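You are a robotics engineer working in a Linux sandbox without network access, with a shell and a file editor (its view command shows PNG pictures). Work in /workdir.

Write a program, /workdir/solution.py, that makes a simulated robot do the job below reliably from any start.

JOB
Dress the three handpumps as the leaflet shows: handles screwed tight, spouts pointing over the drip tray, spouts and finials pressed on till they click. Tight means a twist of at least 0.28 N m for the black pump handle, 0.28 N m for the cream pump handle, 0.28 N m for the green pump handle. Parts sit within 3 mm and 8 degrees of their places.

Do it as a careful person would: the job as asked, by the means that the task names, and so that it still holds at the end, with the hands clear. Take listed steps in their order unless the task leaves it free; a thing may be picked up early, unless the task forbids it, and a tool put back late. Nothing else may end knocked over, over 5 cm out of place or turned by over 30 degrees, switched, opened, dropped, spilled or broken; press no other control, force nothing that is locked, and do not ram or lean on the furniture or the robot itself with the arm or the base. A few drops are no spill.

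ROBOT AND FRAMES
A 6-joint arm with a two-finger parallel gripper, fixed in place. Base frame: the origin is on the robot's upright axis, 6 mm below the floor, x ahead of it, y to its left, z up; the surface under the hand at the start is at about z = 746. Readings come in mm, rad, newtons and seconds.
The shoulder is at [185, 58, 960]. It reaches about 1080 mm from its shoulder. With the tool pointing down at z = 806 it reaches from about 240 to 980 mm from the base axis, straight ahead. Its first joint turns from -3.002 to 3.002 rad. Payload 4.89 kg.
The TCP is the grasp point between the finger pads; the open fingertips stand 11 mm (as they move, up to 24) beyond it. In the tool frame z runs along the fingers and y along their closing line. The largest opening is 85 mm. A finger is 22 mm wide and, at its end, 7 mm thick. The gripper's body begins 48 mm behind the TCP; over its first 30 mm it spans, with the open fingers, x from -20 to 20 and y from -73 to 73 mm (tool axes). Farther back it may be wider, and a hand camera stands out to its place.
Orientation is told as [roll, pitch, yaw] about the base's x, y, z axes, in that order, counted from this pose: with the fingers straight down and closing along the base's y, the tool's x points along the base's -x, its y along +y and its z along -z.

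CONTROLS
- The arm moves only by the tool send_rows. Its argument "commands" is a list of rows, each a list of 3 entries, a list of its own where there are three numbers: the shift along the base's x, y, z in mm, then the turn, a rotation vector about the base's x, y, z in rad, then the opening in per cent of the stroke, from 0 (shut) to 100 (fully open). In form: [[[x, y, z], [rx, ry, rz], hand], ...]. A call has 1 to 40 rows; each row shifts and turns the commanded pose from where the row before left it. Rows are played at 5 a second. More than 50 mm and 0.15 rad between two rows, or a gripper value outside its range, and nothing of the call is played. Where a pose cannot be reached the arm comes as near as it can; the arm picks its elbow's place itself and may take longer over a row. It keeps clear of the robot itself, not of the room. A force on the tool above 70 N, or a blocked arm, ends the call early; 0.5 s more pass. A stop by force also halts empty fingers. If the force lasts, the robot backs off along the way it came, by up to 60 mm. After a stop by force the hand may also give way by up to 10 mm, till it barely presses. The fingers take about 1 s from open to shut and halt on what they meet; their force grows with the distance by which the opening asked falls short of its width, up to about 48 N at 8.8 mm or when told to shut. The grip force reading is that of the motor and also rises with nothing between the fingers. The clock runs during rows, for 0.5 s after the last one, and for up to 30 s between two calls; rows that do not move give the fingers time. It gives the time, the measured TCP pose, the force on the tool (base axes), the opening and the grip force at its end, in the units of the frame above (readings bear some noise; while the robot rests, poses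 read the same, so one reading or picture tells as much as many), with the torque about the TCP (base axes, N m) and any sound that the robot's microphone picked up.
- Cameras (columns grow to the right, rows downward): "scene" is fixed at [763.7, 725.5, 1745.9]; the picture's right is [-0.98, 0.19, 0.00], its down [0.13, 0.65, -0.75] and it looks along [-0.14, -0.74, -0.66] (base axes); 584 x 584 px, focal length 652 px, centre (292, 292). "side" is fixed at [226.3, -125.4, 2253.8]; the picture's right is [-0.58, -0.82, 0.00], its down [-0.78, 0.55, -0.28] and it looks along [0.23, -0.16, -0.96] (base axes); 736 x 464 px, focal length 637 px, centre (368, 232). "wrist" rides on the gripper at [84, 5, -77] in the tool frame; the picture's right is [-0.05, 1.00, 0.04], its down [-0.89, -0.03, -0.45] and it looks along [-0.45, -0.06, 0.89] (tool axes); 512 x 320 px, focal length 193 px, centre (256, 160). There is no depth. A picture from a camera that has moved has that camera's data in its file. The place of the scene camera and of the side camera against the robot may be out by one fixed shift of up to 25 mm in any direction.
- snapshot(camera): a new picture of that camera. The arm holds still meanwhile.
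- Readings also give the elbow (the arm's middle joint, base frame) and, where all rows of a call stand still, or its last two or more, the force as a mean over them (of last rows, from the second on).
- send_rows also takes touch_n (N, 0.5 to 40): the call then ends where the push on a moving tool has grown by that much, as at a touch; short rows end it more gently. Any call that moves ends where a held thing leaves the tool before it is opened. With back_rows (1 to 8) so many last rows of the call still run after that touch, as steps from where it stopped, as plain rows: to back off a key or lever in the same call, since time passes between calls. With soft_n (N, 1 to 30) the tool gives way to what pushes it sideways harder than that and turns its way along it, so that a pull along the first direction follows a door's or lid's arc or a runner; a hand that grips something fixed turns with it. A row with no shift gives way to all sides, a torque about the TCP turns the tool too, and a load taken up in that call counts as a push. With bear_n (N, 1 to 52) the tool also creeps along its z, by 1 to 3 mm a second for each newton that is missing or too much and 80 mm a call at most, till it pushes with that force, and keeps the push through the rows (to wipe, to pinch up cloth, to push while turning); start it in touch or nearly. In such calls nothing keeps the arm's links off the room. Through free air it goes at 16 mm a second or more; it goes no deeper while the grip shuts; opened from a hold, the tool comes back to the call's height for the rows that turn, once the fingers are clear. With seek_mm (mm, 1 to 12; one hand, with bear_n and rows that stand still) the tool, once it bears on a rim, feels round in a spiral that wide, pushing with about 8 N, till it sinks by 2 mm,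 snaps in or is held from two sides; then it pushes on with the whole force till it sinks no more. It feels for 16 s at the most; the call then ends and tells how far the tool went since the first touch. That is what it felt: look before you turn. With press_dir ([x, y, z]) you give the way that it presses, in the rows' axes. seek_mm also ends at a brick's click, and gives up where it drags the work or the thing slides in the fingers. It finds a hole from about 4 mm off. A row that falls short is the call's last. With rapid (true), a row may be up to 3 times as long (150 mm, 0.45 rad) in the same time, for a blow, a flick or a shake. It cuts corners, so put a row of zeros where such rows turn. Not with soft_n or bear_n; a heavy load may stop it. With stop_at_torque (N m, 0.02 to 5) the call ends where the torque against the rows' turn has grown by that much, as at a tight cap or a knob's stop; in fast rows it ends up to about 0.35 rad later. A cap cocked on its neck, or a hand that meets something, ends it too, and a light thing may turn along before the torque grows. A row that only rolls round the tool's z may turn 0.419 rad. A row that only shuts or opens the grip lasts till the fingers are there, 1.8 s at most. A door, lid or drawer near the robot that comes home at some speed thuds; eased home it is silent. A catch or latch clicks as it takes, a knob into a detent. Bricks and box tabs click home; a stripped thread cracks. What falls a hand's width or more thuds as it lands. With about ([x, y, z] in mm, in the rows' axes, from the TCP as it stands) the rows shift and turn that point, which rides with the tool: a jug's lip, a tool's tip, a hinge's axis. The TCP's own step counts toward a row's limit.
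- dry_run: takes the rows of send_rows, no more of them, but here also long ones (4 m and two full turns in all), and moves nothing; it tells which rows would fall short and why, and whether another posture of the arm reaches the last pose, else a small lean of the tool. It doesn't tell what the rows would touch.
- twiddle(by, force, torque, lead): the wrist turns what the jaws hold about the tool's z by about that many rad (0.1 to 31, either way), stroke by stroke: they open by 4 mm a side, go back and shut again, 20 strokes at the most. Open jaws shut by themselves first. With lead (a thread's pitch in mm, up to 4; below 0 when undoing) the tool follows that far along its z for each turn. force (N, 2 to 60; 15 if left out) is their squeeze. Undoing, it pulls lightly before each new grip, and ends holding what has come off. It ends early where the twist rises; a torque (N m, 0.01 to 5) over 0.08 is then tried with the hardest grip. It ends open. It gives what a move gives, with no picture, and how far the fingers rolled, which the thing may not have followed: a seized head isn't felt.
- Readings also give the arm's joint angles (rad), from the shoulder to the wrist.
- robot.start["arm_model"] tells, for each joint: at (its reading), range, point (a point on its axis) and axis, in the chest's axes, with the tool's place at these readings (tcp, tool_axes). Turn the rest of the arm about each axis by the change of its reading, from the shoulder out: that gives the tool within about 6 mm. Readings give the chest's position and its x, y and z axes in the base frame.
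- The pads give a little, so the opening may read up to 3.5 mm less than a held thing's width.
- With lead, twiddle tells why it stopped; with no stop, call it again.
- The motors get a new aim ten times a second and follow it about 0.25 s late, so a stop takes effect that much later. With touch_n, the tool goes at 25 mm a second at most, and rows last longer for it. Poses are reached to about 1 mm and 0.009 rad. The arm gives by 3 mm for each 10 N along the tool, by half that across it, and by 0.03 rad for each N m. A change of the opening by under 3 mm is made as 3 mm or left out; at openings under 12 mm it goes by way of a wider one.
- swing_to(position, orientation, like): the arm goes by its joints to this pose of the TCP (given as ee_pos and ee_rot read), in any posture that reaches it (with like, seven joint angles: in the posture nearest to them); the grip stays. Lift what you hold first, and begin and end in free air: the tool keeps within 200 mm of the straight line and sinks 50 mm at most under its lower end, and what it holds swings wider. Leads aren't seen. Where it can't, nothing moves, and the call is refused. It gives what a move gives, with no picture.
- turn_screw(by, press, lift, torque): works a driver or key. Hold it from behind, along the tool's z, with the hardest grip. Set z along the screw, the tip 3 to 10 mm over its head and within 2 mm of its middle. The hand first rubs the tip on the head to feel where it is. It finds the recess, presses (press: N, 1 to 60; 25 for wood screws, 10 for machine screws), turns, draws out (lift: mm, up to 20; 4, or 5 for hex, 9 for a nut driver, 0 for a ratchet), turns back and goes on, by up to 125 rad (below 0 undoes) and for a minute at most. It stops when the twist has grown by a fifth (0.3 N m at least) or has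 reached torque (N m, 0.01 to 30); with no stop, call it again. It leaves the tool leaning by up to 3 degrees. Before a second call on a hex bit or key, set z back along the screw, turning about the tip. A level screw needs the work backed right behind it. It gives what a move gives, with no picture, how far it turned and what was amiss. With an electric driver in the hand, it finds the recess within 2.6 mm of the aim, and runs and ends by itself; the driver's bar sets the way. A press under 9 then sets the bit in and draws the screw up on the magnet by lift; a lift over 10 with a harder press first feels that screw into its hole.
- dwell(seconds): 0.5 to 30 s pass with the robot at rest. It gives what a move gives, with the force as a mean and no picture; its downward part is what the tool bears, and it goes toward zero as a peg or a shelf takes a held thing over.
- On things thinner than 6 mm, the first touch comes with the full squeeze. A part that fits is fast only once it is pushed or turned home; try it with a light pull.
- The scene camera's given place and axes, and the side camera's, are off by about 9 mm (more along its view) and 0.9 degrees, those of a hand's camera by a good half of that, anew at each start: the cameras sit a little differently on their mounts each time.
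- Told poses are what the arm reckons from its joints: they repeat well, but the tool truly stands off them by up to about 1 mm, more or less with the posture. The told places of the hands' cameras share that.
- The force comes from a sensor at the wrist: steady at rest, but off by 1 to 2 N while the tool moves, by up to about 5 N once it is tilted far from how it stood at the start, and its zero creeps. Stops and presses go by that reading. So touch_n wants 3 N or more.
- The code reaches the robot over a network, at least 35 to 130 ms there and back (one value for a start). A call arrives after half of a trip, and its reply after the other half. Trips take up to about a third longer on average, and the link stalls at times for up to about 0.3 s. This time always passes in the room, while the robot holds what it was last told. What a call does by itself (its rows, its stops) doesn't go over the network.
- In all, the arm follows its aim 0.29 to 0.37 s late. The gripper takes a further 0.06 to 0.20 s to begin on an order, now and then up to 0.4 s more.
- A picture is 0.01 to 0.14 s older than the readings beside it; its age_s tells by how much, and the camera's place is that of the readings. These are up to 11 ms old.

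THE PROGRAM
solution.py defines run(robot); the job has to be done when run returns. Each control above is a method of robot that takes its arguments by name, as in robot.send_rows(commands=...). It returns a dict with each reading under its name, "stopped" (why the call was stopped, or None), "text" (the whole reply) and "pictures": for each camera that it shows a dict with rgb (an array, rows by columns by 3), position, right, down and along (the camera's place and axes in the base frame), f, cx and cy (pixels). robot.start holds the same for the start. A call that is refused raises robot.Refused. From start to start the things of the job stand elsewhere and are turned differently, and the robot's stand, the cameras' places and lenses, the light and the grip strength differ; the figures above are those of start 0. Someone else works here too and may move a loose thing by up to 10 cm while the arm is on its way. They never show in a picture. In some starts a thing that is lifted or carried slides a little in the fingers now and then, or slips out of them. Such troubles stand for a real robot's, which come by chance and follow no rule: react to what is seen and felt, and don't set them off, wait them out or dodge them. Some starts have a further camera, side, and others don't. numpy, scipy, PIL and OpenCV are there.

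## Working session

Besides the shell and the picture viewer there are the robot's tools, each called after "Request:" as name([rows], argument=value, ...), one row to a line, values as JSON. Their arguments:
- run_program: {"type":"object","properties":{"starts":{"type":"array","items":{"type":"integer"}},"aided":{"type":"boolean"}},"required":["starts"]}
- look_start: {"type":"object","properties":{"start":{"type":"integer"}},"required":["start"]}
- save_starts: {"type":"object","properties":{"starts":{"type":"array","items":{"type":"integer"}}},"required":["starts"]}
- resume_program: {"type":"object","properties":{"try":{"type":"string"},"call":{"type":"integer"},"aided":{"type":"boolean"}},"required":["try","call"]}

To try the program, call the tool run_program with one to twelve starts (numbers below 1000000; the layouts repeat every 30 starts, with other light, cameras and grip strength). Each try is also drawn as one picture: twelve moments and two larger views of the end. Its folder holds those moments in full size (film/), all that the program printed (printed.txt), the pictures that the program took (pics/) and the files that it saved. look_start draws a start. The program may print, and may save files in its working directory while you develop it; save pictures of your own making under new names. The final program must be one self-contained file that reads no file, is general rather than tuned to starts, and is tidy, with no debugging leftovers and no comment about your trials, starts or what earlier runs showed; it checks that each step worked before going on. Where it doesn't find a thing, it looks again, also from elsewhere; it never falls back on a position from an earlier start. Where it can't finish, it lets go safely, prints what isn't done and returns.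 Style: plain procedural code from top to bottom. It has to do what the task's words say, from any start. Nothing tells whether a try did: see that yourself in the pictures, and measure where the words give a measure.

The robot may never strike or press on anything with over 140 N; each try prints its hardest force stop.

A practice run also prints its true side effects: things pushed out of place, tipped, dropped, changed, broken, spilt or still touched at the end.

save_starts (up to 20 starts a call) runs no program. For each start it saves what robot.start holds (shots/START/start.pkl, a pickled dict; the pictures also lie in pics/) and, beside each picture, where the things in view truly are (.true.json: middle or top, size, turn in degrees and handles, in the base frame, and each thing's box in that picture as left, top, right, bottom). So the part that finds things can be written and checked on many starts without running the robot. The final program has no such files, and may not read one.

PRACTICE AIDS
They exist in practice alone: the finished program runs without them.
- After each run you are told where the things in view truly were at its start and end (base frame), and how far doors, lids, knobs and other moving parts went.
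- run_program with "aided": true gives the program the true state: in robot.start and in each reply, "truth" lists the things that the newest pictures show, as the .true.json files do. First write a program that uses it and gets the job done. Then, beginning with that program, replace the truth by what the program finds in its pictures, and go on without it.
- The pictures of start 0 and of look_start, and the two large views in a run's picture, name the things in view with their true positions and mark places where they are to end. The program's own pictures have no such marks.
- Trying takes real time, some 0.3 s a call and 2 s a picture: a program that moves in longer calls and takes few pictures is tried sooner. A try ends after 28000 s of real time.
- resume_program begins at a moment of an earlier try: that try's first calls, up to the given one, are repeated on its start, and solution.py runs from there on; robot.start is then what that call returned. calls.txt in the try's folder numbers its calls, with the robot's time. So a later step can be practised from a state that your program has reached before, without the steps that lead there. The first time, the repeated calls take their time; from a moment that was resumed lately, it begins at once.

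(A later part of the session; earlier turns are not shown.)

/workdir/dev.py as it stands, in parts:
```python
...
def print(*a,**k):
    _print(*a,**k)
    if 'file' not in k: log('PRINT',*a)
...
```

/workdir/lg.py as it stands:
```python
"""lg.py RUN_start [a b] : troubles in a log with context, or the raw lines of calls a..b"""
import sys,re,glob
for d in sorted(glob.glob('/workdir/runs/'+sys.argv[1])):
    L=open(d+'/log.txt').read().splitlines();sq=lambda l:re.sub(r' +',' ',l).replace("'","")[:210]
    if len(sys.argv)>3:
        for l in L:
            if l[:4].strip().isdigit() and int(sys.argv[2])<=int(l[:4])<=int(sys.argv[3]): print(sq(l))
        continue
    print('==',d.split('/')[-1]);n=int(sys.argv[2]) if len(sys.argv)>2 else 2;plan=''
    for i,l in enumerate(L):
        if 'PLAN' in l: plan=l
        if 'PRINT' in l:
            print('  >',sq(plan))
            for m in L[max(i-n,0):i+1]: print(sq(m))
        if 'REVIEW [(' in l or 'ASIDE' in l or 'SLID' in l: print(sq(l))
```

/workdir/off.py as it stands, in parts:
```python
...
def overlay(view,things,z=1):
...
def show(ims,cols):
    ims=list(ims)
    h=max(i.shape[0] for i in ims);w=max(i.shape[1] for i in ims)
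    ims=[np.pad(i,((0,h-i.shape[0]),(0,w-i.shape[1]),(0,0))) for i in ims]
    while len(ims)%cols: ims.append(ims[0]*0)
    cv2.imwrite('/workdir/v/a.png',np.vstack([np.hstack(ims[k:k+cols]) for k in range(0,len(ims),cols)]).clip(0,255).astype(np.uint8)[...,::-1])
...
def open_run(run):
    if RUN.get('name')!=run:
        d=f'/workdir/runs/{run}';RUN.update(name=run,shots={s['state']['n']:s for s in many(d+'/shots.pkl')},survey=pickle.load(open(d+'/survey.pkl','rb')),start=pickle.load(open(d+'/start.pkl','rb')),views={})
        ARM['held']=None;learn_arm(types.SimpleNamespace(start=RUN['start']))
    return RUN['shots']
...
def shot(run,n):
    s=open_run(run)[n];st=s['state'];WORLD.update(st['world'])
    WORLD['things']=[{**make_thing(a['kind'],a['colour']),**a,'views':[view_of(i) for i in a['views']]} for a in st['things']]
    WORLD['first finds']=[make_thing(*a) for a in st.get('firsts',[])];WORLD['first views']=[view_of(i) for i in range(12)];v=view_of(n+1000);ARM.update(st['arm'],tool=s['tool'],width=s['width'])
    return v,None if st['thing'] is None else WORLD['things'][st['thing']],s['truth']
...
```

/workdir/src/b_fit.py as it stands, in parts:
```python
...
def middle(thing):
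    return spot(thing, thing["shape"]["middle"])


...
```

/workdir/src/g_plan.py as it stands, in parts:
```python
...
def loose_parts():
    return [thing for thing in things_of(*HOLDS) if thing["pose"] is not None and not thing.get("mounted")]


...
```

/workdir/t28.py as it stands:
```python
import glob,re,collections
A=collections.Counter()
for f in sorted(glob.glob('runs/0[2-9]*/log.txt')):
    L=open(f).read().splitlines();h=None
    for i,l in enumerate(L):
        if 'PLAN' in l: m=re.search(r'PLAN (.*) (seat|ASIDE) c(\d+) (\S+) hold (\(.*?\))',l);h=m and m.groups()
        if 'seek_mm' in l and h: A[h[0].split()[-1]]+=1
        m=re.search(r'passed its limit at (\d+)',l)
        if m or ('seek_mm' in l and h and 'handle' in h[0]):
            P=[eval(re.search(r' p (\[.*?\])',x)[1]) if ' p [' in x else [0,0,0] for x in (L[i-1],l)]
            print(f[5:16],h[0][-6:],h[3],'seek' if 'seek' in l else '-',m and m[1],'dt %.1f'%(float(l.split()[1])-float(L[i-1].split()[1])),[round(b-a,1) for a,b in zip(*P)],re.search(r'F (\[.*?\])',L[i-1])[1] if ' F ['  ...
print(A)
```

Request:
run_program(starts=[113,114,115,116,117,118,119,120], aided=true)

```text
start 113: the program ran to its end; ended at 1814 s after 767 calls; force stops 0; side effects: none; picture: runs/047_start113/film.png
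truly, at the start (base frame, mm): drip tray middle [474.0, -448.0, 753.0], turned -18.0 degrees; drip grid middle [473.0, -201.0, 757.0], turned 87.0 degrees; pillar collar middle [553.0, -4.0, 751.0], turned -174.0 degrees; red pump clip middle [438.0, -728.0, 778.0], turned -131.0 degrees; handle ferrule middle [639.0, 18.0, 756.0], turned 145.0 degrees; pillar collar middle [385.0, -6.0, 751.0], turned 63.0 degrees; blue pump clip middle [711.0, -756.0, 778.0], turned 21.0 degrees; handle ferrule middle [378.0, 107.0, 756.0], turned -102.0 degrees; pillar collar middle [857.0, 86.0, 751.0], turned 163.0 degrees; yellow pump clip middle [809.0, -416.0, 778.0], turned 86.0 degrees; handle ferrule middle [478.0, 74.0, 756.0], turned 115.0 degrees; black pump handle middle [445.0, -3.0, 759.0], turned 129.0 degrees; brass finial middle [617.0, 96.0, 757.0], turned 171.0 degrees; swan neck spout middle [423.0, -606.0, 836.0], turned -81.0 degrees; cream pump handle middle [377.0, 241.0, 759.0], turned -60.0 degrees; brass finial middle [790.0, -159.0, 757.0], turned 131.0 degrees
truly, at the end (base frame, mm): drip tray middle [720.0, -219.0, 759.0], turned 88.0 degrees; drip grid middle [720.0, -218.0, 766.0], turned -92.0 degrees; pillar collar middle [610.0, -111.0, 779.0], turned 123.0 degrees; red pump clip middle [599.0, -112.0, 848.0], turned -92.0 degrees; handle ferrule middle [603.0, -318.0, 841.0], turned 20.0 degrees; pillar collar middle [607.0, -215.0, 779.0], turned -105.0 degrees; blue pump clip middle [595.0, -214.0, 848.0], turned -92.0 degrees; handle ferrule middle [610.0, -111.0, 841.0], turned -44.0 degrees; pillar collar middle [602.0, -318.0, 779.0], turned -154.0 degrees; yellow pump clip middle [591.0, -317.0, 848.0], turned -92.0 degrees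; handle ferrule middle [606.0, -215.0, 841.0], turned -25.0 degrees; black pump handle middle [610.0, -112.0, 932.0], turned -19.0 degrees; brass finial middle [610.0, -112.0, 1013.0], turned 3.0 degrees; swan neck spout middle [689.0, -114.0, 852.0], turned -91.0 degrees; cream pump handle middle [606.0, -214.0, 932.0], turned 49.0 degrees; brass finial middle [603.0, -317.0, 1013.0], turned -112.0 degrees
Trouble: the black handle is not where it was.
The three pumps are dressed.
plinth [ 606.  -214.6  743.2] yaw -92.0 s 0.937 real 2066 MB 447

start 114: the program ran to its end; ended at 1758 s after 750 calls; force stops 0; side effects: none; picture: runs/047_start114/film.png
truly, at the start (base frame, mm): drip tray middle [423.0, -172.0, 758.0], turned 78.0 degrees; drip grid middle [620.0, -370.0, 762.0], turned -17.0 degrees; pillar collar middle [379.0, 225.0, 755.0], turned -7.0 degrees; red pump clip middle [618.0, -448.0, 785.0], turned 13.0 degrees; handle ferrule middle [826.0, 171.0, 761.0], turned -43.0 degrees; pillar collar middle [424.0, 340.0, 755.0], turned 123.0 degrees; blue pump clip middle [593.0, -668.0, 785.0], turned -124.0 degrees; handle ferrule middle [441.0, 69.0, 761.0], turned 116.0 degrees; pillar collar middle [706.0, 192.0, 755.0], turned 3.0 degrees; yellow pump clip middle [797.0, -281.0, 785.0], turned 126.0 degrees; handle ferrule middle [577.0, 114.0, 761.0], turned -148.0 degrees; black pump handle middle [757.0, 304.0, 777.0], turned -155.0 degrees; brass finial middle [514.0, 88.0, 761.0], turned 8.0 degrees; swan neck spout middle [559.0, -540.0, 849.0], turned -76.0 degrees; cream pump handle middle [468.0, 402.0, 763.0], turned -86.0 degrees; brass finial middle [642.0, 124.0, 761.0], turned 101.0 degrees
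truly, at the end (base frame, mm): drip tray middle [726.0, -106.0, 764.0], turned -89.0 degrees; drip grid middle [725.0, -106.0, 772.0], turned -89.0 degrees; pillar collar middle [603.0, -222.0, 786.0], turned -172.0 degrees; red pump clip middle [587.0, 5.0, 862.0], turned -89.0 degrees; handle ferrule middle [603.0, -222.0, 855.0], turned -68.0 degrees; pillar collar middle [601.0, -109.0, 786.0], turned -176.0 degrees; blue pump clip middle [589.0, -109.0, 862.0], turned -89.0 degrees; handle ferrule middle [600.0, 4.0, 855.0], turned -19.0 degrees; pillar collar middle [599.0, 5.0, 786.0], turned 78.0 degrees; yellow pump clip middle [590.0, -222.0, 862.0], turned -89.0 degrees; handle ferrule middle [601.0, -108.0, 855.0], turned 19.0 degrees; black pump handle middle [600.0, 5.0, 954.0], turned -75.0 degrees; brass finial middle [601.0, -108.0, 1044.0], turned -152.0 degrees; swan neck spout middle [687.0, 6.0, 866.0], turned -89.0 degrees; cream pump handle middle [601.0, -108.0, 954.0], turned 171.0 degrees; brass finial middle [603.0, -222.0, 1044.0], turned -61.0 degrees
Trouble: the tray slipped out of the fingers.
Trouble: the spout is not where it was.
Trouble: the collar is not where it was.
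Trouble: the blue clip slipped out of the fingers.
The three pumps are dressed.
plinth [ 600.6 -108.1  746.8] yaw -89.1 s 1.033 real 1979 MB 448

start 115: the program ran to its end; ended at 3592 s after 1469 calls; force stops 0; side effects: pull finial2 on the floor; picture: runs/047_start115/film.png
truly, at the start (base frame, mm): drip tray middle [361.0, -677.0, 752.0], turned -42.0 degrees; drip grid middle [463.0, -396.0, 756.0], turned -129.0 degrees; pillar collar middle [629.0, -253.0, 749.0], turned -137.0 degrees; red pump clip middle [439.0, -872.0, 778.0], turned 72.0 degrees; handle ferrule middle [557.0, -123.0, 755.0], turned 57.0 degrees; pillar collar middle [406.0, -310.0, 749.0], turned -54.0 degrees; blue pump clip middle [349.0, -397.0, 778.0], turned 30.0 degrees; handle ferrule middle [754.0, -394.0, 755.0], turned -43.0 degrees; pillar collar middle [885.0, -352.0, 749.0], turned 13.0 degrees; yellow pump clip middle [188.0, -847.0, 778.0], turned 24.0 degrees; handle ferrule middle [669.0, -63.0, 755.0], turned -78.0 degrees; black pump handle middle [657.0, -212.0, 758.0], turned -124.0 degrees; brass finial middle [814.0, -28.0, 756.0], turned 56.0 degrees; swan neck spout middle [175.0, -656.0, 839.0], turned -135.0 degrees; cream pump handle middle [867.0, -472.0, 758.0], turned -140.0 degrees; brass finial middle [814.0, -312.0, 756.0], turned -65.0 degrees
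truly, at the end (base frame, mm): drip tray middle [626.0, -565.0, 758.0], turned 45.0 degrees; drip grid middle [626.0, -565.0, 766.0], turned -135.0 degrees; pillar collar middle [542.0, -481.0, 779.0], turned -105.0 degrees; red pump clip middle [610.0, -396.0, 851.0], turned -135.0 degrees; handle ferrule middle [543.0, -481.0, 844.0], turned 128.0 degrees; pillar collar middle [619.0, -405.0, 779.0], turned -54.0 degrees; blue pump clip middle [534.0, -472.0, 851.0], turned -136.0 degrees; handle ferrule middle [466.0, -557.0, 844.0], turned 111.0 degrees; pillar collar middle [466.0, -556.0, 779.0], turned 24.0 degrees; yellow pump clip middle [458.0, -548.0, 851.0], turned -135.0 degrees; handle ferrule middle [619.0, -404.0, 844.0], turned -64.0 degrees; black pump handle middle [619.0, -404.0, 939.0], turned -111.0 degrees; brass finial middle [619.0, -404.0, 1024.0], turned -154.0 degrees; swan neck spout middle [677.0, -463.0, 855.0], turned -134.0 degrees; cream pump handle middle [542.0, -480.0, 939.0], turned -150.0 degrees; brass finial middle [542.0, -480.0, 1024.0], turned 86.0 degrees
Trouble: the spout slipped out of the fingers.
Trouble: the spout is not where it was.
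Trouble: the spout is not where it was put.
Trouble: the green handle slipped out of the fingers.
Trouble: the green handle has slid too far in the fingers.
Trouble: the finial slipped out of the fingers.
Trouble: no such part lies where the hand can take it.
Trouble: no such part lies where the hand can take it.
Trouble: no such part lies where the hand can take it.
Trouble: no such part lies where the hand can take it.
Trouble: no such part lies where the hand can take it.
Trouble: no such part lies where the hand can take it.
Trouble: no such part lies where the hand can take it.
Trouble: no such part lies where the hand can take it.
Trouble: no such part lies where the hand can take it.
Trouble: no such part lies where the hand can take it.
Trouble: no such part lies where the hand can take it.
Trouble: no such part lies where the hand can take it.
Trouble: no such part lies where the hand can take it.
Trouble: no such part lies where the hand can take it.
Not done: finial.
plinth [ 543.2 -479.8  741.2] yaw -135.1 s 0.982 real 3695 MB 459

start 116: the program ran to its end; ended at 1709 s after 717 calls; force stops 0; side effects: none; picture: runs/047_start116/film.png
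truly, at the start (base frame, mm): drip tray middle [386.0, -320.0, 742.0], turned -103.0 degrees; drip grid middle [428.0, -599.0, 746.0], turned -25.0 degrees; pillar collar middle [512.0, -146.0, 739.0], turned -35.0 degrees; red pump clip middle [76.0, -610.0, 768.0], turned -26.0 degrees; handle ferrule middle [762.0, -414.0, 745.0], turned -18.0 degrees; pillar collar middle [678.0, -177.0, 739.0], turned -131.0 degrees; blue pump clip middle [189.0, -439.0, 768.0], turned 143.0 degrees; handle ferrule middle [827.0, -326.0, 745.0], turned 138.0 degrees; pillar collar middle [896.0, -24.0, 739.0], turned 103.0 degrees; yellow pump clip middle [307.0, -911.0, 768.0], turned -76.0 degrees; handle ferrule middle [979.0, -65.0, 745.0], turned 52.0 degrees; black pump handle middle [557.0, -214.0, 747.0], turned -88.0 degrees; brass finial middle [815.0, -205.0, 745.0], turned 175.0 degrees; swan neck spout middle [263.0, -607.0, 830.0], turned -143.0 degrees; cream pump handle middle [671.0, -191.0, 762.0], turned 23.0 degrees; brass finial middle [504.0, -69.0, 745.0], turned -137.0 degrees
truly, at the end (base frame, mm): drip tray middle [611.0, -470.0, 748.0], turned 51.0 degrees; drip grid middle [610.0, -469.0, 756.0], turned 51.0 degrees; pillar collar middle [587.0, -309.0, 769.0], turned -165.0 degrees; red pump clip middle [578.0, -301.0, 842.0], turned -130.0 degrees; handle ferrule middle [518.0, -393.0, 835.0], turned -87.0 degrees; pillar collar middle [447.0, -477.0, 769.0], turned -80.0 degrees; blue pump clip middle [508.0, -385.0, 842.0], turned -129.0 degrees; handle ferrule middle [587.0, -308.0, 835.0], turned 128.0 degrees; pillar collar middle [517.0, -393.0, 769.0], turned 2.0 degrees; yellow pump clip middle [438.0, -470.0, 842.0], turned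 -130.0 degrees; handle ferrule middle [447.0, -478.0, 835.0], turned -122.0 degrees; black pump handle middle [587.0, -308.0, 931.0], turned 113.0 degrees; brass finial middle [448.0, -477.0, 1018.0], turned -29.0 degrees; swan neck spout middle [652.0, -361.0, 846.0], turned -129.0 degrees; cream pump handle middle [517.0, -393.0, 931.0], turned 106.0 degrees; brass finial middle [517.0, -393.0, 1018.0], turned 19.0 degrees
Trouble: the green handle is not where it was put.
The three pumps are dressed.
plinth [ 516.7 -393.1  730.8] yaw -129.4 s 0.997 real 1911 MB 467

start 117: the program ran to its end; ended at 1493 s after 518 calls; force stops 0; side effects: none; picture: runs/047_start117/film.png
truly, at the start (base frame, mm): drip tray middle [455.0, -358.0, 756.0], turned 14.0 degrees; drip grid middle [413.0, -654.0, 759.0], turned -46.0 degrees; pillar collar middle [566.0, -185.0, 753.0], turned 104.0 degrees; red pump clip middle [288.0, -671.0, 781.0], turned 139.0 degrees; handle ferrule middle [518.0, -446.0, 759.0], turned 162.0 degrees; pillar collar middle [721.0, -281.0, 753.0], turned -139.0 degrees; blue pump clip middle [230.0, -527.0, 781.0], turned -140.0 degrees; handle ferrule middle [831.0, -138.0, 759.0], turned -4.0 degrees; pillar collar middle [608.0, -255.0, 753.0], turned 134.0 degrees; yellow pump clip middle [365.0, -806.0, 781.0], turned 38.0 degrees; handle ferrule middle [893.0, -515.0, 759.0], turned 98.0 degrees; black pump handle middle [833.0, -269.0, 761.0], turned -140.0 degrees; brass finial middle [803.0, -394.0, 759.0], turned 121.0 degrees; swan neck spout middle [147.0, -704.0, 840.0], turned -155.0 degrees; cream pump handle middle [676.0, -160.0, 761.0], turned -164.0 degrees; brass finial middle [818.0, -490.0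, 759.0], turned -159.0 degrees
truly, at the end (base frame, mm): drip tray middle [645.0, -565.0, 761.0], turned -139.0 degrees; drip grid middle [645.0, -566.0, 769.0], turned 40.0 degrees; pillar collar middle [568.0, -476.0, 782.0], turned 99.0 degrees; red pump clip middle [642.0, -399.0, 852.0], turned -139.0 degrees; handle ferrule middle [569.0, -476.0, 846.0], turned -57.0 degrees; pillar collar middle [650.0, -408.0, 782.0], turned -142.0 degrees; blue pump clip middle [562.0, -468.0, 852.0], turned -140.0 degrees; handle ferrule middle [650.0, -408.0, 846.0], turned -27.0 degrees; pillar collar middle [489.0, -546.0, 782.0], turned 130.0 degrees; yellow pump clip middle [482.0, -536.0, 852.0], turned -140.0 degrees; handle ferrule middle [895.0, -604.0, 759.0], turned 96.0 degrees; black pump handle middle [833.0, -269.0, 761.0], turned -140.0 degrees; brass finial middle [803.0, -394.0, 759.0], turned 121.0 degrees; swan neck spout middle [702.0, -470.0, 856.0], turned -140.0 degrees; cream pump handle middle [676.0, -160.0, 761.0], turned -164.0 degrees; brass finial middle [405.0, -474.0, 759.0], turned 126.0 degrees
Trouble: the ferrule is not where it was.
Trouble: no such part lies where the hand can take it.
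Trouble: no such part lies where the hand can take it.
Trouble: no such part lies where the hand can take it.
Trouble: no such part lies where the hand can take it.
Trouble: no such part lies where the hand can take it.
Trouble: no such part lies where the hand can take it.
Trouble: no such part lies where the hand can take it.
Trouble: no such part lies where the hand can take it.
Trouble: no such part lies where the hand can take it.
Trouble: no such part lies where the hand can take it.
Trouble: no such part lies where the hand can take it.
Trouble: no such part lies where the hand can take it.
Trouble: no such part lies where the hand can take it.
Trouble: no such part lies where the hand can take it.
Not done: ferrule, black handle, cream handle, green handle, finial, finial, finial.
plinth [ 569.3 -476.7  745.5] yaw -139.4 s 0.960 real 1899 MB 455

start 118: the program ran to its end; ended at 1833 s after 784 calls; force stops 1, the hardest at 75 N; side effects: none; picture: runs/047_start118/film.png
truly, at the start (base frame, mm): drip tray middle [450.0, -259.0, 752.0], turned -144.0 degrees; drip grid middle [386.0, -518.0, 756.0], turned 145.0 degrees; pillar collar middle [957.0, -10.0, 749.0], turned 178.0 degrees; red pump clip middle [541.0, -632.0, 777.0], turned -100.0 degrees; handle ferrule middle [638.0, -173.0, 755.0], turned 159.0 degrees; pillar collar middle [792.0, -282.0, 749.0], turned 97.0 degrees; blue pump clip middle [321.0, -757.0, 777.0], turned -176.0 degrees; handle ferrule middle [681.0, 11.0, 755.0], turned 130.0 degrees; pillar collar middle [632.0, -95.0, 749.0], turned -102.0 degrees; yellow pump clip middle [265.0, -356.0, 777.0], turned -11.0 degrees; handle ferrule middle [725.0, -240.0, 755.0], turned -160.0 degrees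; black pump handle middle [705.0, -181.0, 765.0], turned -59.0 degrees; brass finial middle [739.0, 100.0, 756.0], turned 144.0 degrees; swan neck spout middle [207.0, -508.0, 835.0], turned -124.0 degrees; cream pump handle middle [938.0, -255.0, 762.0], turned 10.0 degrees; brass finial middle [435.0, -158.0, 756.0], turned -158.0 degrees
truly, at the end (base frame, mm): drip tray middle [632.0, -436.0, 758.0], turned -136.0 degrees; drip grid middle [631.0, -436.0, 765.0], turned -136.0 degrees; pillar collar middle [480.0, -427.0, 778.0], turned 163.0 degrees; red pump clip middle [620.0, -275.0, 847.0], turned -136.0 degrees; handle ferrule middle [553.0, -355.0, 840.0], turned -8.0 degrees; pillar collar middle [553.0, -355.0, 778.0], turned 111.0 degrees; blue pump clip middle [546.0, -347.0, 847.0], turned -136.0 degrees; handle ferrule middle [628.0, -283.0, 840.0], turned -22.0 degrees; pillar collar middle [628.0, -283.0, 778.0], turned 52.0 degrees; yellow pump clip middle [472.0, -419.0, 847.0], turned -136.0 degrees; handle ferrule middle [479.0, -427.0, 840.0], turned -58.0 degrees; black pump handle middle [627.0, -284.0, 930.0], turned 99.0 degrees; brass finial middle [554.0, -355.0, 1012.0], turned -67.0 degrees; swan neck spout middle [682.0, -340.0, 851.0], turned -136.0 degrees; cream pump handle middle [554.0, -355.0, 930.0], turned 103.0 degrees; brass finial middle [627.0, -284.0, 1012.0], turned -10.0 degrees
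Trouble: the collar is not where it was.
Trouble: the yellow clip slipped out of the fingers.
Trouble: the green handle slipped out of the fingers.
The three pumps are dressed.
plinth [ 552.9 -354.8  742.3] yaw -135.8 s 0.937 real 2050 MB 450

start 119: the program ran to its end; ended at 1848 s after 715 calls; force stops 0; side effects: none; picture: runs/047_start119/film.png
truly, at the start (base frame, mm): drip tray middle [600.0, 303.0, 760.0], turned -136.0 degrees; drip grid middle [352.0, 352.0, 764.0], turned 112.0 degrees; pillar collar middle [119.0, 550.0, 757.0], turned -115.0 degrees; red pump clip middle [772.0, 138.0, 786.0], turned 71.0 degrees; handle ferrule middle [323.0, 908.0, 763.0], turned 21.0 degrees; pillar collar middle [301.0, 683.0, 757.0], turned 66.0 degrees; blue pump clip middle [813.0, 390.0, 786.0], turned -39.0 degrees; handle ferrule middle [191.0, 551.0, 763.0], turned -168.0 degrees; pillar collar middle [142.0, 650.0, 757.0], turned -143.0 degrees; yellow pump clip middle [530.0, 119.0, 786.0], turned 153.0 degrees; handle ferrule middle [368.0, 845.0, 763.0], turned -82.0 degrees; black pump handle middle [223.0, 785.0, 765.0], turned 120.0 degrees; brass finial middle [292.0, 636.0, 763.0], turned -121.0 degrees; swan neck spout middle [633.0, 119.0, 848.0], turned -45.0 degrees; cream pump handle middle [323.0, 783.0, 765.0], turned -58.0 degrees; brass finial middle [344.0, 717.0, 763.0], turned 86.0 degrees
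truly, at the end (base frame, mm): drip tray middle [487.0, 572.0, 766.0], turned 137.0 degrees; drip grid middle [487.0, 570.0, 774.0], turned -43.0 degrees; pillar collar middle [324.0, 559.0, 787.0], turned 97.0 degrees; red pump clip middle [316.0, 550.0, 861.0], turned -43.0 degrees; handle ferrule middle [484.0, 408.0, 854.0], turned 158.0 degrees; pillar collar middle [484.0, 407.0, 787.0], turned 172.0 degrees; blue pump clip middle [396.0, 474.0, 861.0], turned -43.0 degrees; handle ferrule middle [324.0, 560.0, 854.0], turned -152.0 degrees; pillar collar middle [404.0, 483.0, 787.0], turned -21.0 degrees; yellow pump clip middle [476.0, 399.0, 861.0], turned -43.0 degrees; handle ferrule middle [404.0, 484.0, 854.0], turned -6.0 degrees; black pump handle middle [324.0, 559.0, 950.0], turned -102.0 degrees; brass finial middle [484.0, 408.0, 1038.0], turned 20.0 degrees; swan neck spout middle [382.0, 620.0, 865.0], turned -44.0 degrees; cream pump handle middle [404.0, 483.0, 950.0], turned -42.0 degrees; brass finial middle [404.0, 483.0, 1038.0], turned 43.0 degrees
Trouble: the finial slipped out of the fingers.
The three pumps are dressed.
plinth [403.2 483.  749.5] yaw -43.3 s 1.002 real 2251 MB 463

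start 120: the program ran to its end; ended at 1664 s after 738 calls; force stops 0; side effects: none; picture: runs/047_start120/film.png
truly, at the start (base frame, mm): drip tray middle [467.0, -302.0, 756.0], turned 40.0 degrees; drip grid middle [458.0, -592.0, 760.0], turned -41.0 degrees; pillar collar middle [626.0, -116.0, 753.0], turned -130.0 degrees; red pump clip middle [231.0, -382.0, 781.0], turned 67.0 degrees; handle ferrule middle [662.0, 52.0, 759.0], turned 115.0 degrees; pillar collar middle [522.0, -86.0, 753.0], turned -132.0 degrees; blue pump clip middle [184.0, -548.0, 781.0], turned -93.0 degrees; handle ferrule middle [830.0, -344.0, 759.0], turned -92.0 degrees; pillar collar middle [1009.0, -313.0, 753.0], turned -149.0 degrees; yellow pump clip middle [338.0, -672.0, 781.0], turned 63.0 degrees; handle ferrule middle [756.0, -273.0, 759.0], turned -44.0 degrees; black pump handle middle [634.0, -109.0, 776.0], turned -20.0 degrees; brass finial middle [315.0, -320.0, 760.0], turned -7.0 degrees; swan neck spout middle [165.0, -645.0, 840.0], turned -127.0 degrees; cream pump handle middle [661.0, 21.0, 761.0], turned -74.0 degrees; brass finial middle [805.0, -232.0, 760.0], turned 100.0 degrees
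truly, at the end (base frame, mm): drip tray middle [625.0, -450.0, 762.0], turned 50.0 degrees; drip grid middle [626.0, -448.0, 770.0], turned 50.0 degrees; pillar collar middle [470.0, -454.0, 782.0], turned -95.0 degrees; red pump clip middle [595.0, -287.0, 852.0], turned -130.0 degrees; handle ferrule middle [470.0, -455.0, 846.0], turned -26.0 degrees; pillar collar middle [605.0, -294.0, 782.0], turned -141.0 degrees; blue pump clip middle [529.0, -367.0, 852.0], turned -131.0 degrees; handle ferrule middle [537.0, -374.0, 846.0], turned -131.0 degrees; pillar collar middle [538.0, -374.0, 782.0], turned 171.0 degrees; yellow pump clip middle [460.0, -447.0, 852.0], turned -130.0 degrees; handle ferrule middle [604.0, -294.0, 846.0], turned 80.0 degrees; black pump handle middle [604.0, -294.0, 938.0], turned -126.0 degrees; brass finial middle [604.0, -294.0, 1021.0], turned 148.0 degrees; swan neck spout middle [665.0, -347.0, 856.0], turned -132.0 degrees; cream pump handle middle [537.0, -374.0, 938.0], turned 128.0 degrees; brass finial middle [469.0, -454.0, 1021.0], turned -105.0 degrees
Trouble: the tray is not where it was.
The three pumps are dressed.
plinth [ 538.1 -373.5  745.6] yaw -129.9 s 0.955 real 1913 MB 459
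```

View /workdir/v/a.png

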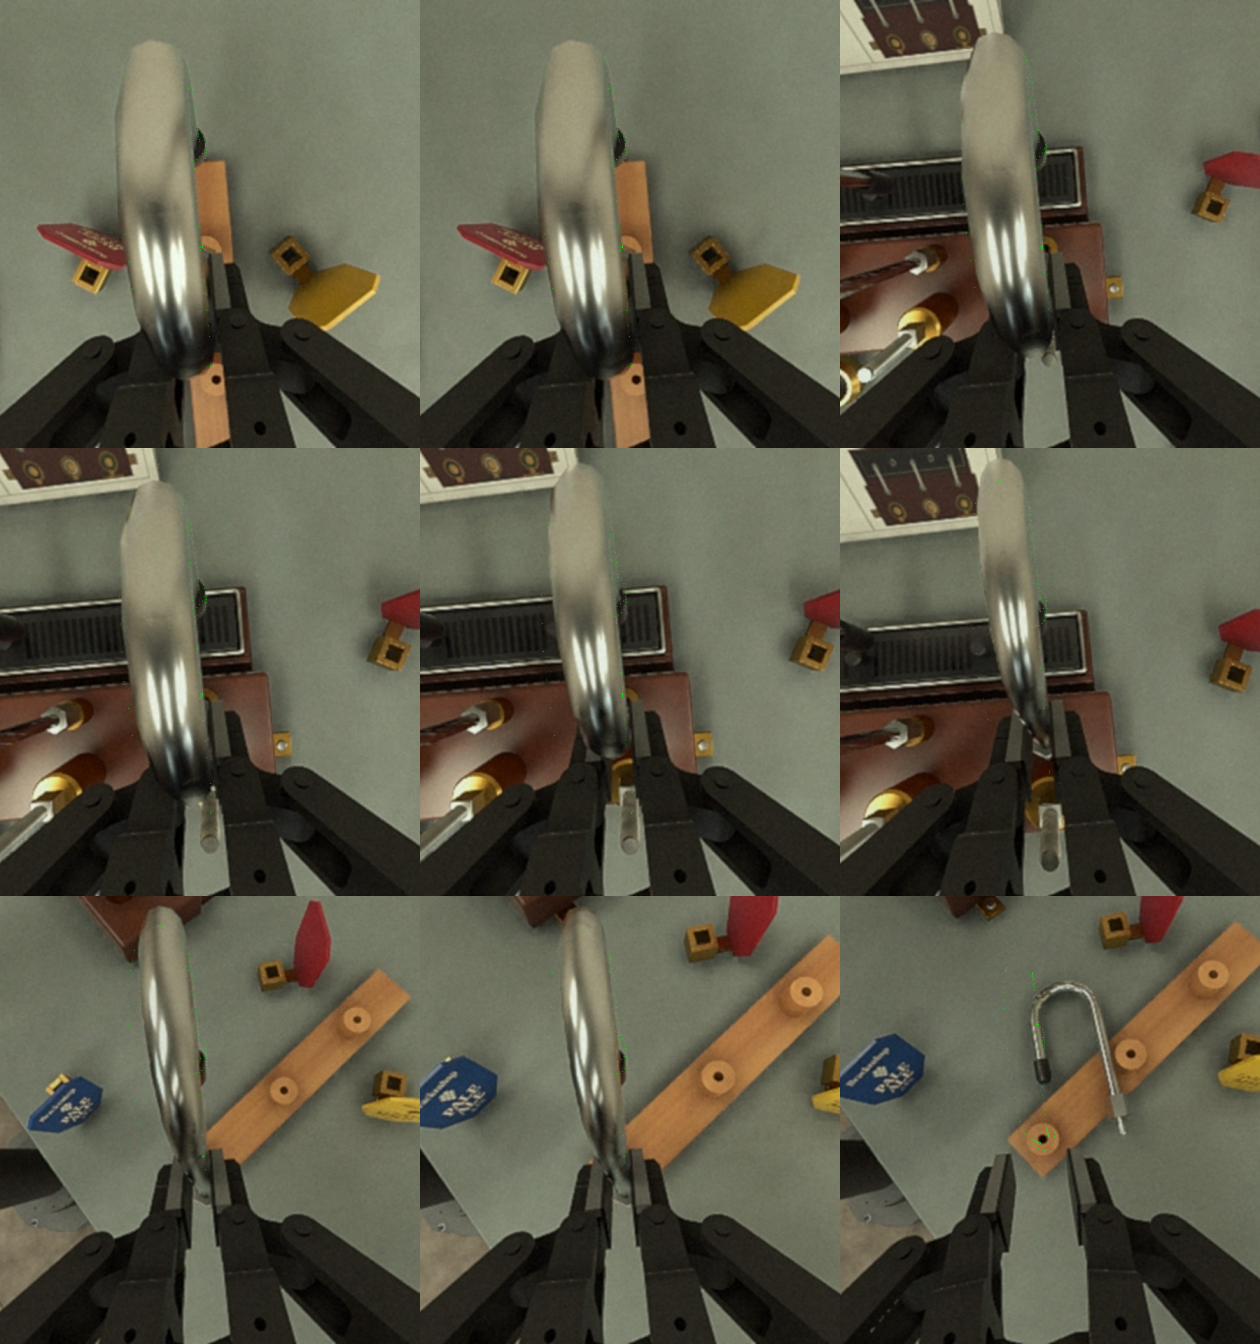

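```bash
cd /workdir && export OMP_NUM_THREADS=1 OPENBLAS_NUM_THREADS=1; n=$(grep 'finial slipped' runs/047_start115/log.txt | awk '{print $1}'); python3 lg.py 047_start115 $((n-11)) $((n+10)) | cut -c1-200; python3 - <<E
from off import *
R='047_start115';S=open_run(R);ns=[m for m in sorted(S) if $n-9<m<$n+8];print(ns);ims=[]
for n in ns:
    v,t,T=shot(R,n);ims.append(overlay(v,loose_parts(),1));print(n,[(q['centre'],q['tilt']) for q in T if 'finial' in q['name']],middle(t))
show(ims[-6:],2)
E
python3 t28.py '047*' | cut -c1-250;  grep  'PRINT\|REVIEW\|SLID\|ASIDE' runs/047_start117/log.txt | cut -c1-190 | head -12
```

```text
 804 2004.2 stayed finial moved(tool) [0. 0. 0.] [0. 0. 0.] edge 0.74 paint 0.91 TRUE-est(tool) [ 0.6 -0.7 0.3] tilt 0/0 yaw 56
 804 2004.2 FILL finial (0, 0, 273.6)
 804 2004.2 PLAN finial seat c0 0/0 hold (0, 0, 8) open 42/40 r 663 cpu 1
 805 2009.9 . (20, array([ 73.4, 203.1, -228.6])) p [692.7, -200.4, 853.7] F [-0.1, 0.2, 0.0] T [0.01, -0.04, 0.02] w 40.3 
 806 2009.9 check finial moved(tool) [-0.6 -0.3 0. ] [ 0. -0. -0.] edge 0.83 paint 0.85 
 807 2014.7 . (20, array([ 0.2, 1. , -85.4])) {touch_n: 6} p [692.7, -199.5, 767.9] F [-0.2, 0.0, 0.0] T [0.02, -0.03, 0.0] w 40.3 
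 808 2014.7 check finial moved(tool) [-0.2 -0.1 0. ] [ 0. -0. -0.] edge 0.79 paint 0.90 
 809 2015.9 . (2, array([0.2, 0.3, 0.4])) {touch_n: 6} p [692.7, -199.5, 768.1] F [-0.2, 0.2, 0.1] T [0.01, -0.04, 0.01] w 40.3 
 810 2016.9 . twiddle {seconds: 0.5} p [692.7, -199.5, 768.1] F [-0.3, 0.0, 0.0] T [0.03, -0.06, 0.01] w 40.3 
 811 2018.4 . (2, array([0., 0., 0.])) p [692.7, -199.5, 768.1] F [0.0, -0.1, 0.3] T [0.04, 0.0, 0.01] w 24.1 
 812 2020.8 . (8, array([ 0., 0., 30.])) p [692.9, -199.1, 798.4] F [0.0, 0.3, -1.1] T [-0.02, -0.01, 0.0] w 24.1 
 813 2020.8 inhand finial moved(tool) [0. 0. 0.] [0. 0. 0.] edge 0.79 paint 0.92 
 814 2022.2 . (3, array([ 0., 0., 60.])) p [693.0, -199.4, 858.3] F [-0.4, -0.1, -1.0] T [0.06, -0.07, -0.02] w 24.1 
 815 2025.5 . (33, array([-149.3, -280. , 213.5])) p [642.3, -333.8, 1082.1] F [-0.6, -0.1, -0.6] T [0.04, -0.1, 0.0] w 0.0 stopped in row 14: the held thing left the tool; the commanded pose is now t
 815 2025.5 PRINT Trouble: the finial slipped out of the fingers.
 816 2027.2 . (2, array([0., 0., 0.])) p [642.3, -334.1, 1082.0] F [-0.3, 0.3, -0.6] T [-0.02, -0.06, 0.0] w 42.5 thud, thud 
 817 2029.2 . (6, array([ 0., 0., 45.])) p [642.1, -333.8, 1126.8] F [-0.2, -0.2, -0.8] T [0.05, -0.04, -0.01] w 42.5 
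 818 2034.3 . (22, array([-31.6, -37.6, 23. ])) p [610.6, -371.4, 1150.1] F [0.0, 0.4, -0.4] T [-0.02, -0.02, -0.01] w 85.3 
 820 2038.8 . (18, array([32.1, 27.2, 4.7])) p [642.5, -344.2, 1154.7] F [-0.5, -0.2, -0.1] T [0.05, -0.07, -0.01] w 85.3 
 822 2043.2 . (18, array([32. , 48.1, -4.6])) p [674.9, -296.2, 1150.2] F [-0.2, -0.4, -0.4] T [0.06, -0.06, 0.03] w 85.3 
 824 2047.5 . (13, array([-13.7, -72. , 1.7])) p [661.5, -367.9, 1152.1] F [-0.3, 0.6, -0.4] T [-0.05, -0.05, 0.0] w 85.3 
[808, 813, 819, 821]
808 [([619.0, -404.0, 1024.0], 0), ([814.0, -312.0, 756.0], 0)] [ 692.89 -199.35  755.49]
813 [([619.0, -404.0, 1024.0], 0), ([814.0, -312.0, 756.0], 0)] [ 692.9  -198.75  785.79]
819 [([619.0, -404.0, 1024.0], 0), ([814.0, -312.0, 756.0], 0)] [ 642.56 -333.76 1069.49]
821 [([619.0, -404.0, 1024.0], 0), ([814.0, -312.0, 756.0], 0)] [ 642.56 -333.76 1069.49]
020_start9/ handle 51-/48 seek None dt 6.5 [-1.0, -2.0, -9.9] [-1.3, -0.6, 3.2]
024_start40 handle 45-/42 seek None dt 4.8 [-0.1, -0.3, -6.4] [0.5, 2.1, -1.2]
024_start41 handle 39-/42 seek 70 dt 15.4 [-0.7, -1.1, -8.8] [-0.2, 3.0, -2.7]
024_start41 handle 45-/44 seek None dt 6.8 [0.7, 0.6, -8.9] [-0.3, 2.4, -3.3]
024_start42 handle 41-/49 seek None dt 17.9 [0.6, -1.2, -8.0] [0.7, -1.9, -1.6]
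024_start42 handle 45-/44 seek None dt 8.7 [0.2, 0.3, -9.7] [-0.2, -0.4, 0.7]
024_start45 handle 45-/44 seek None dt 4.5 [0.1, -1.0, -10.2] [-2.7, -1.0, 2.9]
024_start45 handle 33-/55 seek None dt 5.5 [0.0, -1.0, -10.6] [-2.5, -1.4, 2.8]
024_start52 handle 45-/43 seek None dt 4.4 [-0.1, -0.2, -9.0] [0.3, -0.8, 0.0]
024_start53 handle 45-/42 seek None dt 4.7 [-0.5, -0.8, -9.2] [-1.0, -0.7, 0.3]
028_start61 handle 24-/65 seek None dt 5.5 [0.5, -0.2, -8.1] [-0.9, -0.1, 0.9]
028_start80 handle 24-/64 seek 83 dt 7.7 [1.9, -3.2, -10.7] [0.7, 2.0, 1.6]
029_start30 handle 28-/64 seek None dt 5.3 [1.1, -0.7, -8.9] [0.6, -3.7, 3.6]
029_start30 handle 45-/43 seek None dt 4.5 [1.0, -1.0, -9.2] [0.8, 1.1, -0.3]
029_start39 handle 39-/51 seek None dt 6.3 [0.0, -1.3, -9.7] [-1.8, 0.9, 0.6]
029_start53 handle 45-/44 seek None dt 5.7 [0.4, -0.6, -9.5] [0.1, 1.2, -1.0]
029_start70 handle 28-/63 seek None dt 17.9 [1.6, 0.6, -7.9] [2.6, 1.6, -2.6]
029_start71 handle 45-/46 seek None dt 6.3 [-0.3, -0.2, -9.8] [-1.6, 0.3, -1.1]
029_start72 handle 41-/49 seek None dt 18.6 [0.0, -0.3, -8.7] [-2.0, -0.7, -3.4]
029_start72 handle 45-/46 seek None dt 5.3 [0.0, -0.4, -9.9] [-2.1, 0.1, -0.8]
029_start82 handle 45-/42 seek None dt 9.2 [0.5, -0.1, -8.9] [0.4, -1.2, -0.3]
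029_start82 handle 45-/43 seek None dt 17.4 [-1.5, -1.8, -0.2] [-0.3, -0.7, -1.2]
029_start82 handle 45-/43 seek None dt 17.4 [3.4, 4.0, -0.5] [0.4, -0.3, -1.0]
030_start32 handle 45-/45 seek None dt 6.1 [0.3, 0.7, -9.9] [-0.5, 0.4, 0.8]
030_start33 handle 53-/37 seek None dt 8.7 [0.1, 0.0, -10.7] [1.7, -1.6, 2.5]
030_start35 handle 45/51- seek None dt 17.9 [-1.1, -0.4, -7.8] [1.8, -4.3, -2.4]
030_start35 handle 45-/43 seek None dt 5.5 [-0.9, -1.9, -9.2] [2.3, -4.9, 0.7]
030_start37 handle 39-/49 seek None dt 5.8 [-0.1, -0.5, -7.7] [1.7, 1.4, -0.8]
030_start37 handle 24-/66 seek None dt 6.2 [-0.1, 0.8, -9.1] [2.1, -0.7, 0.7]
030_start43 handle 45-/44 seek None dt 6.4 [1.2, 1.6, -7.6] [0.2, -0.5, -2.0]
030_start44 handle 45-/43 seek None dt 3.7 [0.5, -0.3, -11.2] [0.4, -0.6, 1.5]
030_start51 handle 45-/44 seek None dt 10.3 [-0.2, -1.8, -10.3] [1.9, 0.8, 1.4]
030_start54 handle 45-/40 seek None dt 13.0 [1.5, -1.5, -8.7] [0.8, -1.5, 0.1]
035_start36 handle 41-/49 seek None dt 6.0 [-2.3, -1.7, -10.4] [-0.7, 1.7, 4.8]
035_start36 handle 45-/45 seek None dt 4.1 [-0.3, -0.1, -10.3] [-0.5, 0.9, 4.0]
035_start46 handle 45-/42 seek 76 dt 18.1 [-1.8, 1.0, -5.6] [-1.4, -0.5, 0.6]
035_start46 handle 36-/54 seek 119 dt 1.9 [-0.1, 1.8, -7.7] [-1.8, -3.7, -3.5]
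035_start46 handle 24-/65 seek None dt 6.5 [0.9, 0.3, -7.6] [-2.7, -4.4, -2.8]
035_start47 handle 51-/36 seek None dt 8.5 [0.3, 0.8, -11.2] [0.6, 0.0, 0.6]
035_start47 handle 36-/53 seek None dt 18.1 [1.0, 0.6, -8.8] [0.4, 1.3, -1.6]
035_start48 handle 45-/40 seek None dt 6.5 [0.0, -0.3, -8.2] [3.3, 0.6, 0.6]
035_start48 handle 45-/42 seek None dt 5.9 [-0.1, -2.3, -8.8] [3.5, 0.6, 2.9]
035_start48 handle 45-/42 seek None dt 18.3 [-0.5, 0.2, -7.5] [0.2, 1.0, 0.3]
037_start58 grid 14/12 - 74 dt 1.8 [-16.0, 16.1, -3.3] [-0.4, 0.1, 4.7]
047_start11 tray 0/0 seek 75 dt 2.4 [0.9, -0.2, -0.7] [0.0, 0.7, 0.4]
Counter({'spout': 142, 'tray': 110, 'finial': 84, 'clip': 66, 'collar': 51, 'handle': 43, 'grid': 29, 'ferrule': 24})
  34   99.3 PLAN ferrule ASIDE c3 24/24 hold (0, 0, 14) open 43/41 r 973 cpu 10
  38  138.9 PRINT Trouble: the ferrule is not where it was.
  47  156.7 REVIEW [('ferrule', [895.0, -604.0, 759.0], 0.71)]
  47  156.7 PLAN finial ASIDE c1 12/12 hold (0, 0, 8) open 42/40 r 904 cpu 30
  71  233.4 REVIEW []
 432 1015.8 PRINT Trouble: no such part lies where the hand can take it.
 439 1040.7 REVIEW []
 439 1040.7 PRINT Trouble: no such part lies where the hand can take it.
 445 1074.5 REVIEW []
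 445 1074.5 PRINT Trouble: no such part lies where the hand can take it.
 451 1108.0 REVIEW []
 451 1108.0 PRINT Trouble: no such part lies where the hand can take it.
```

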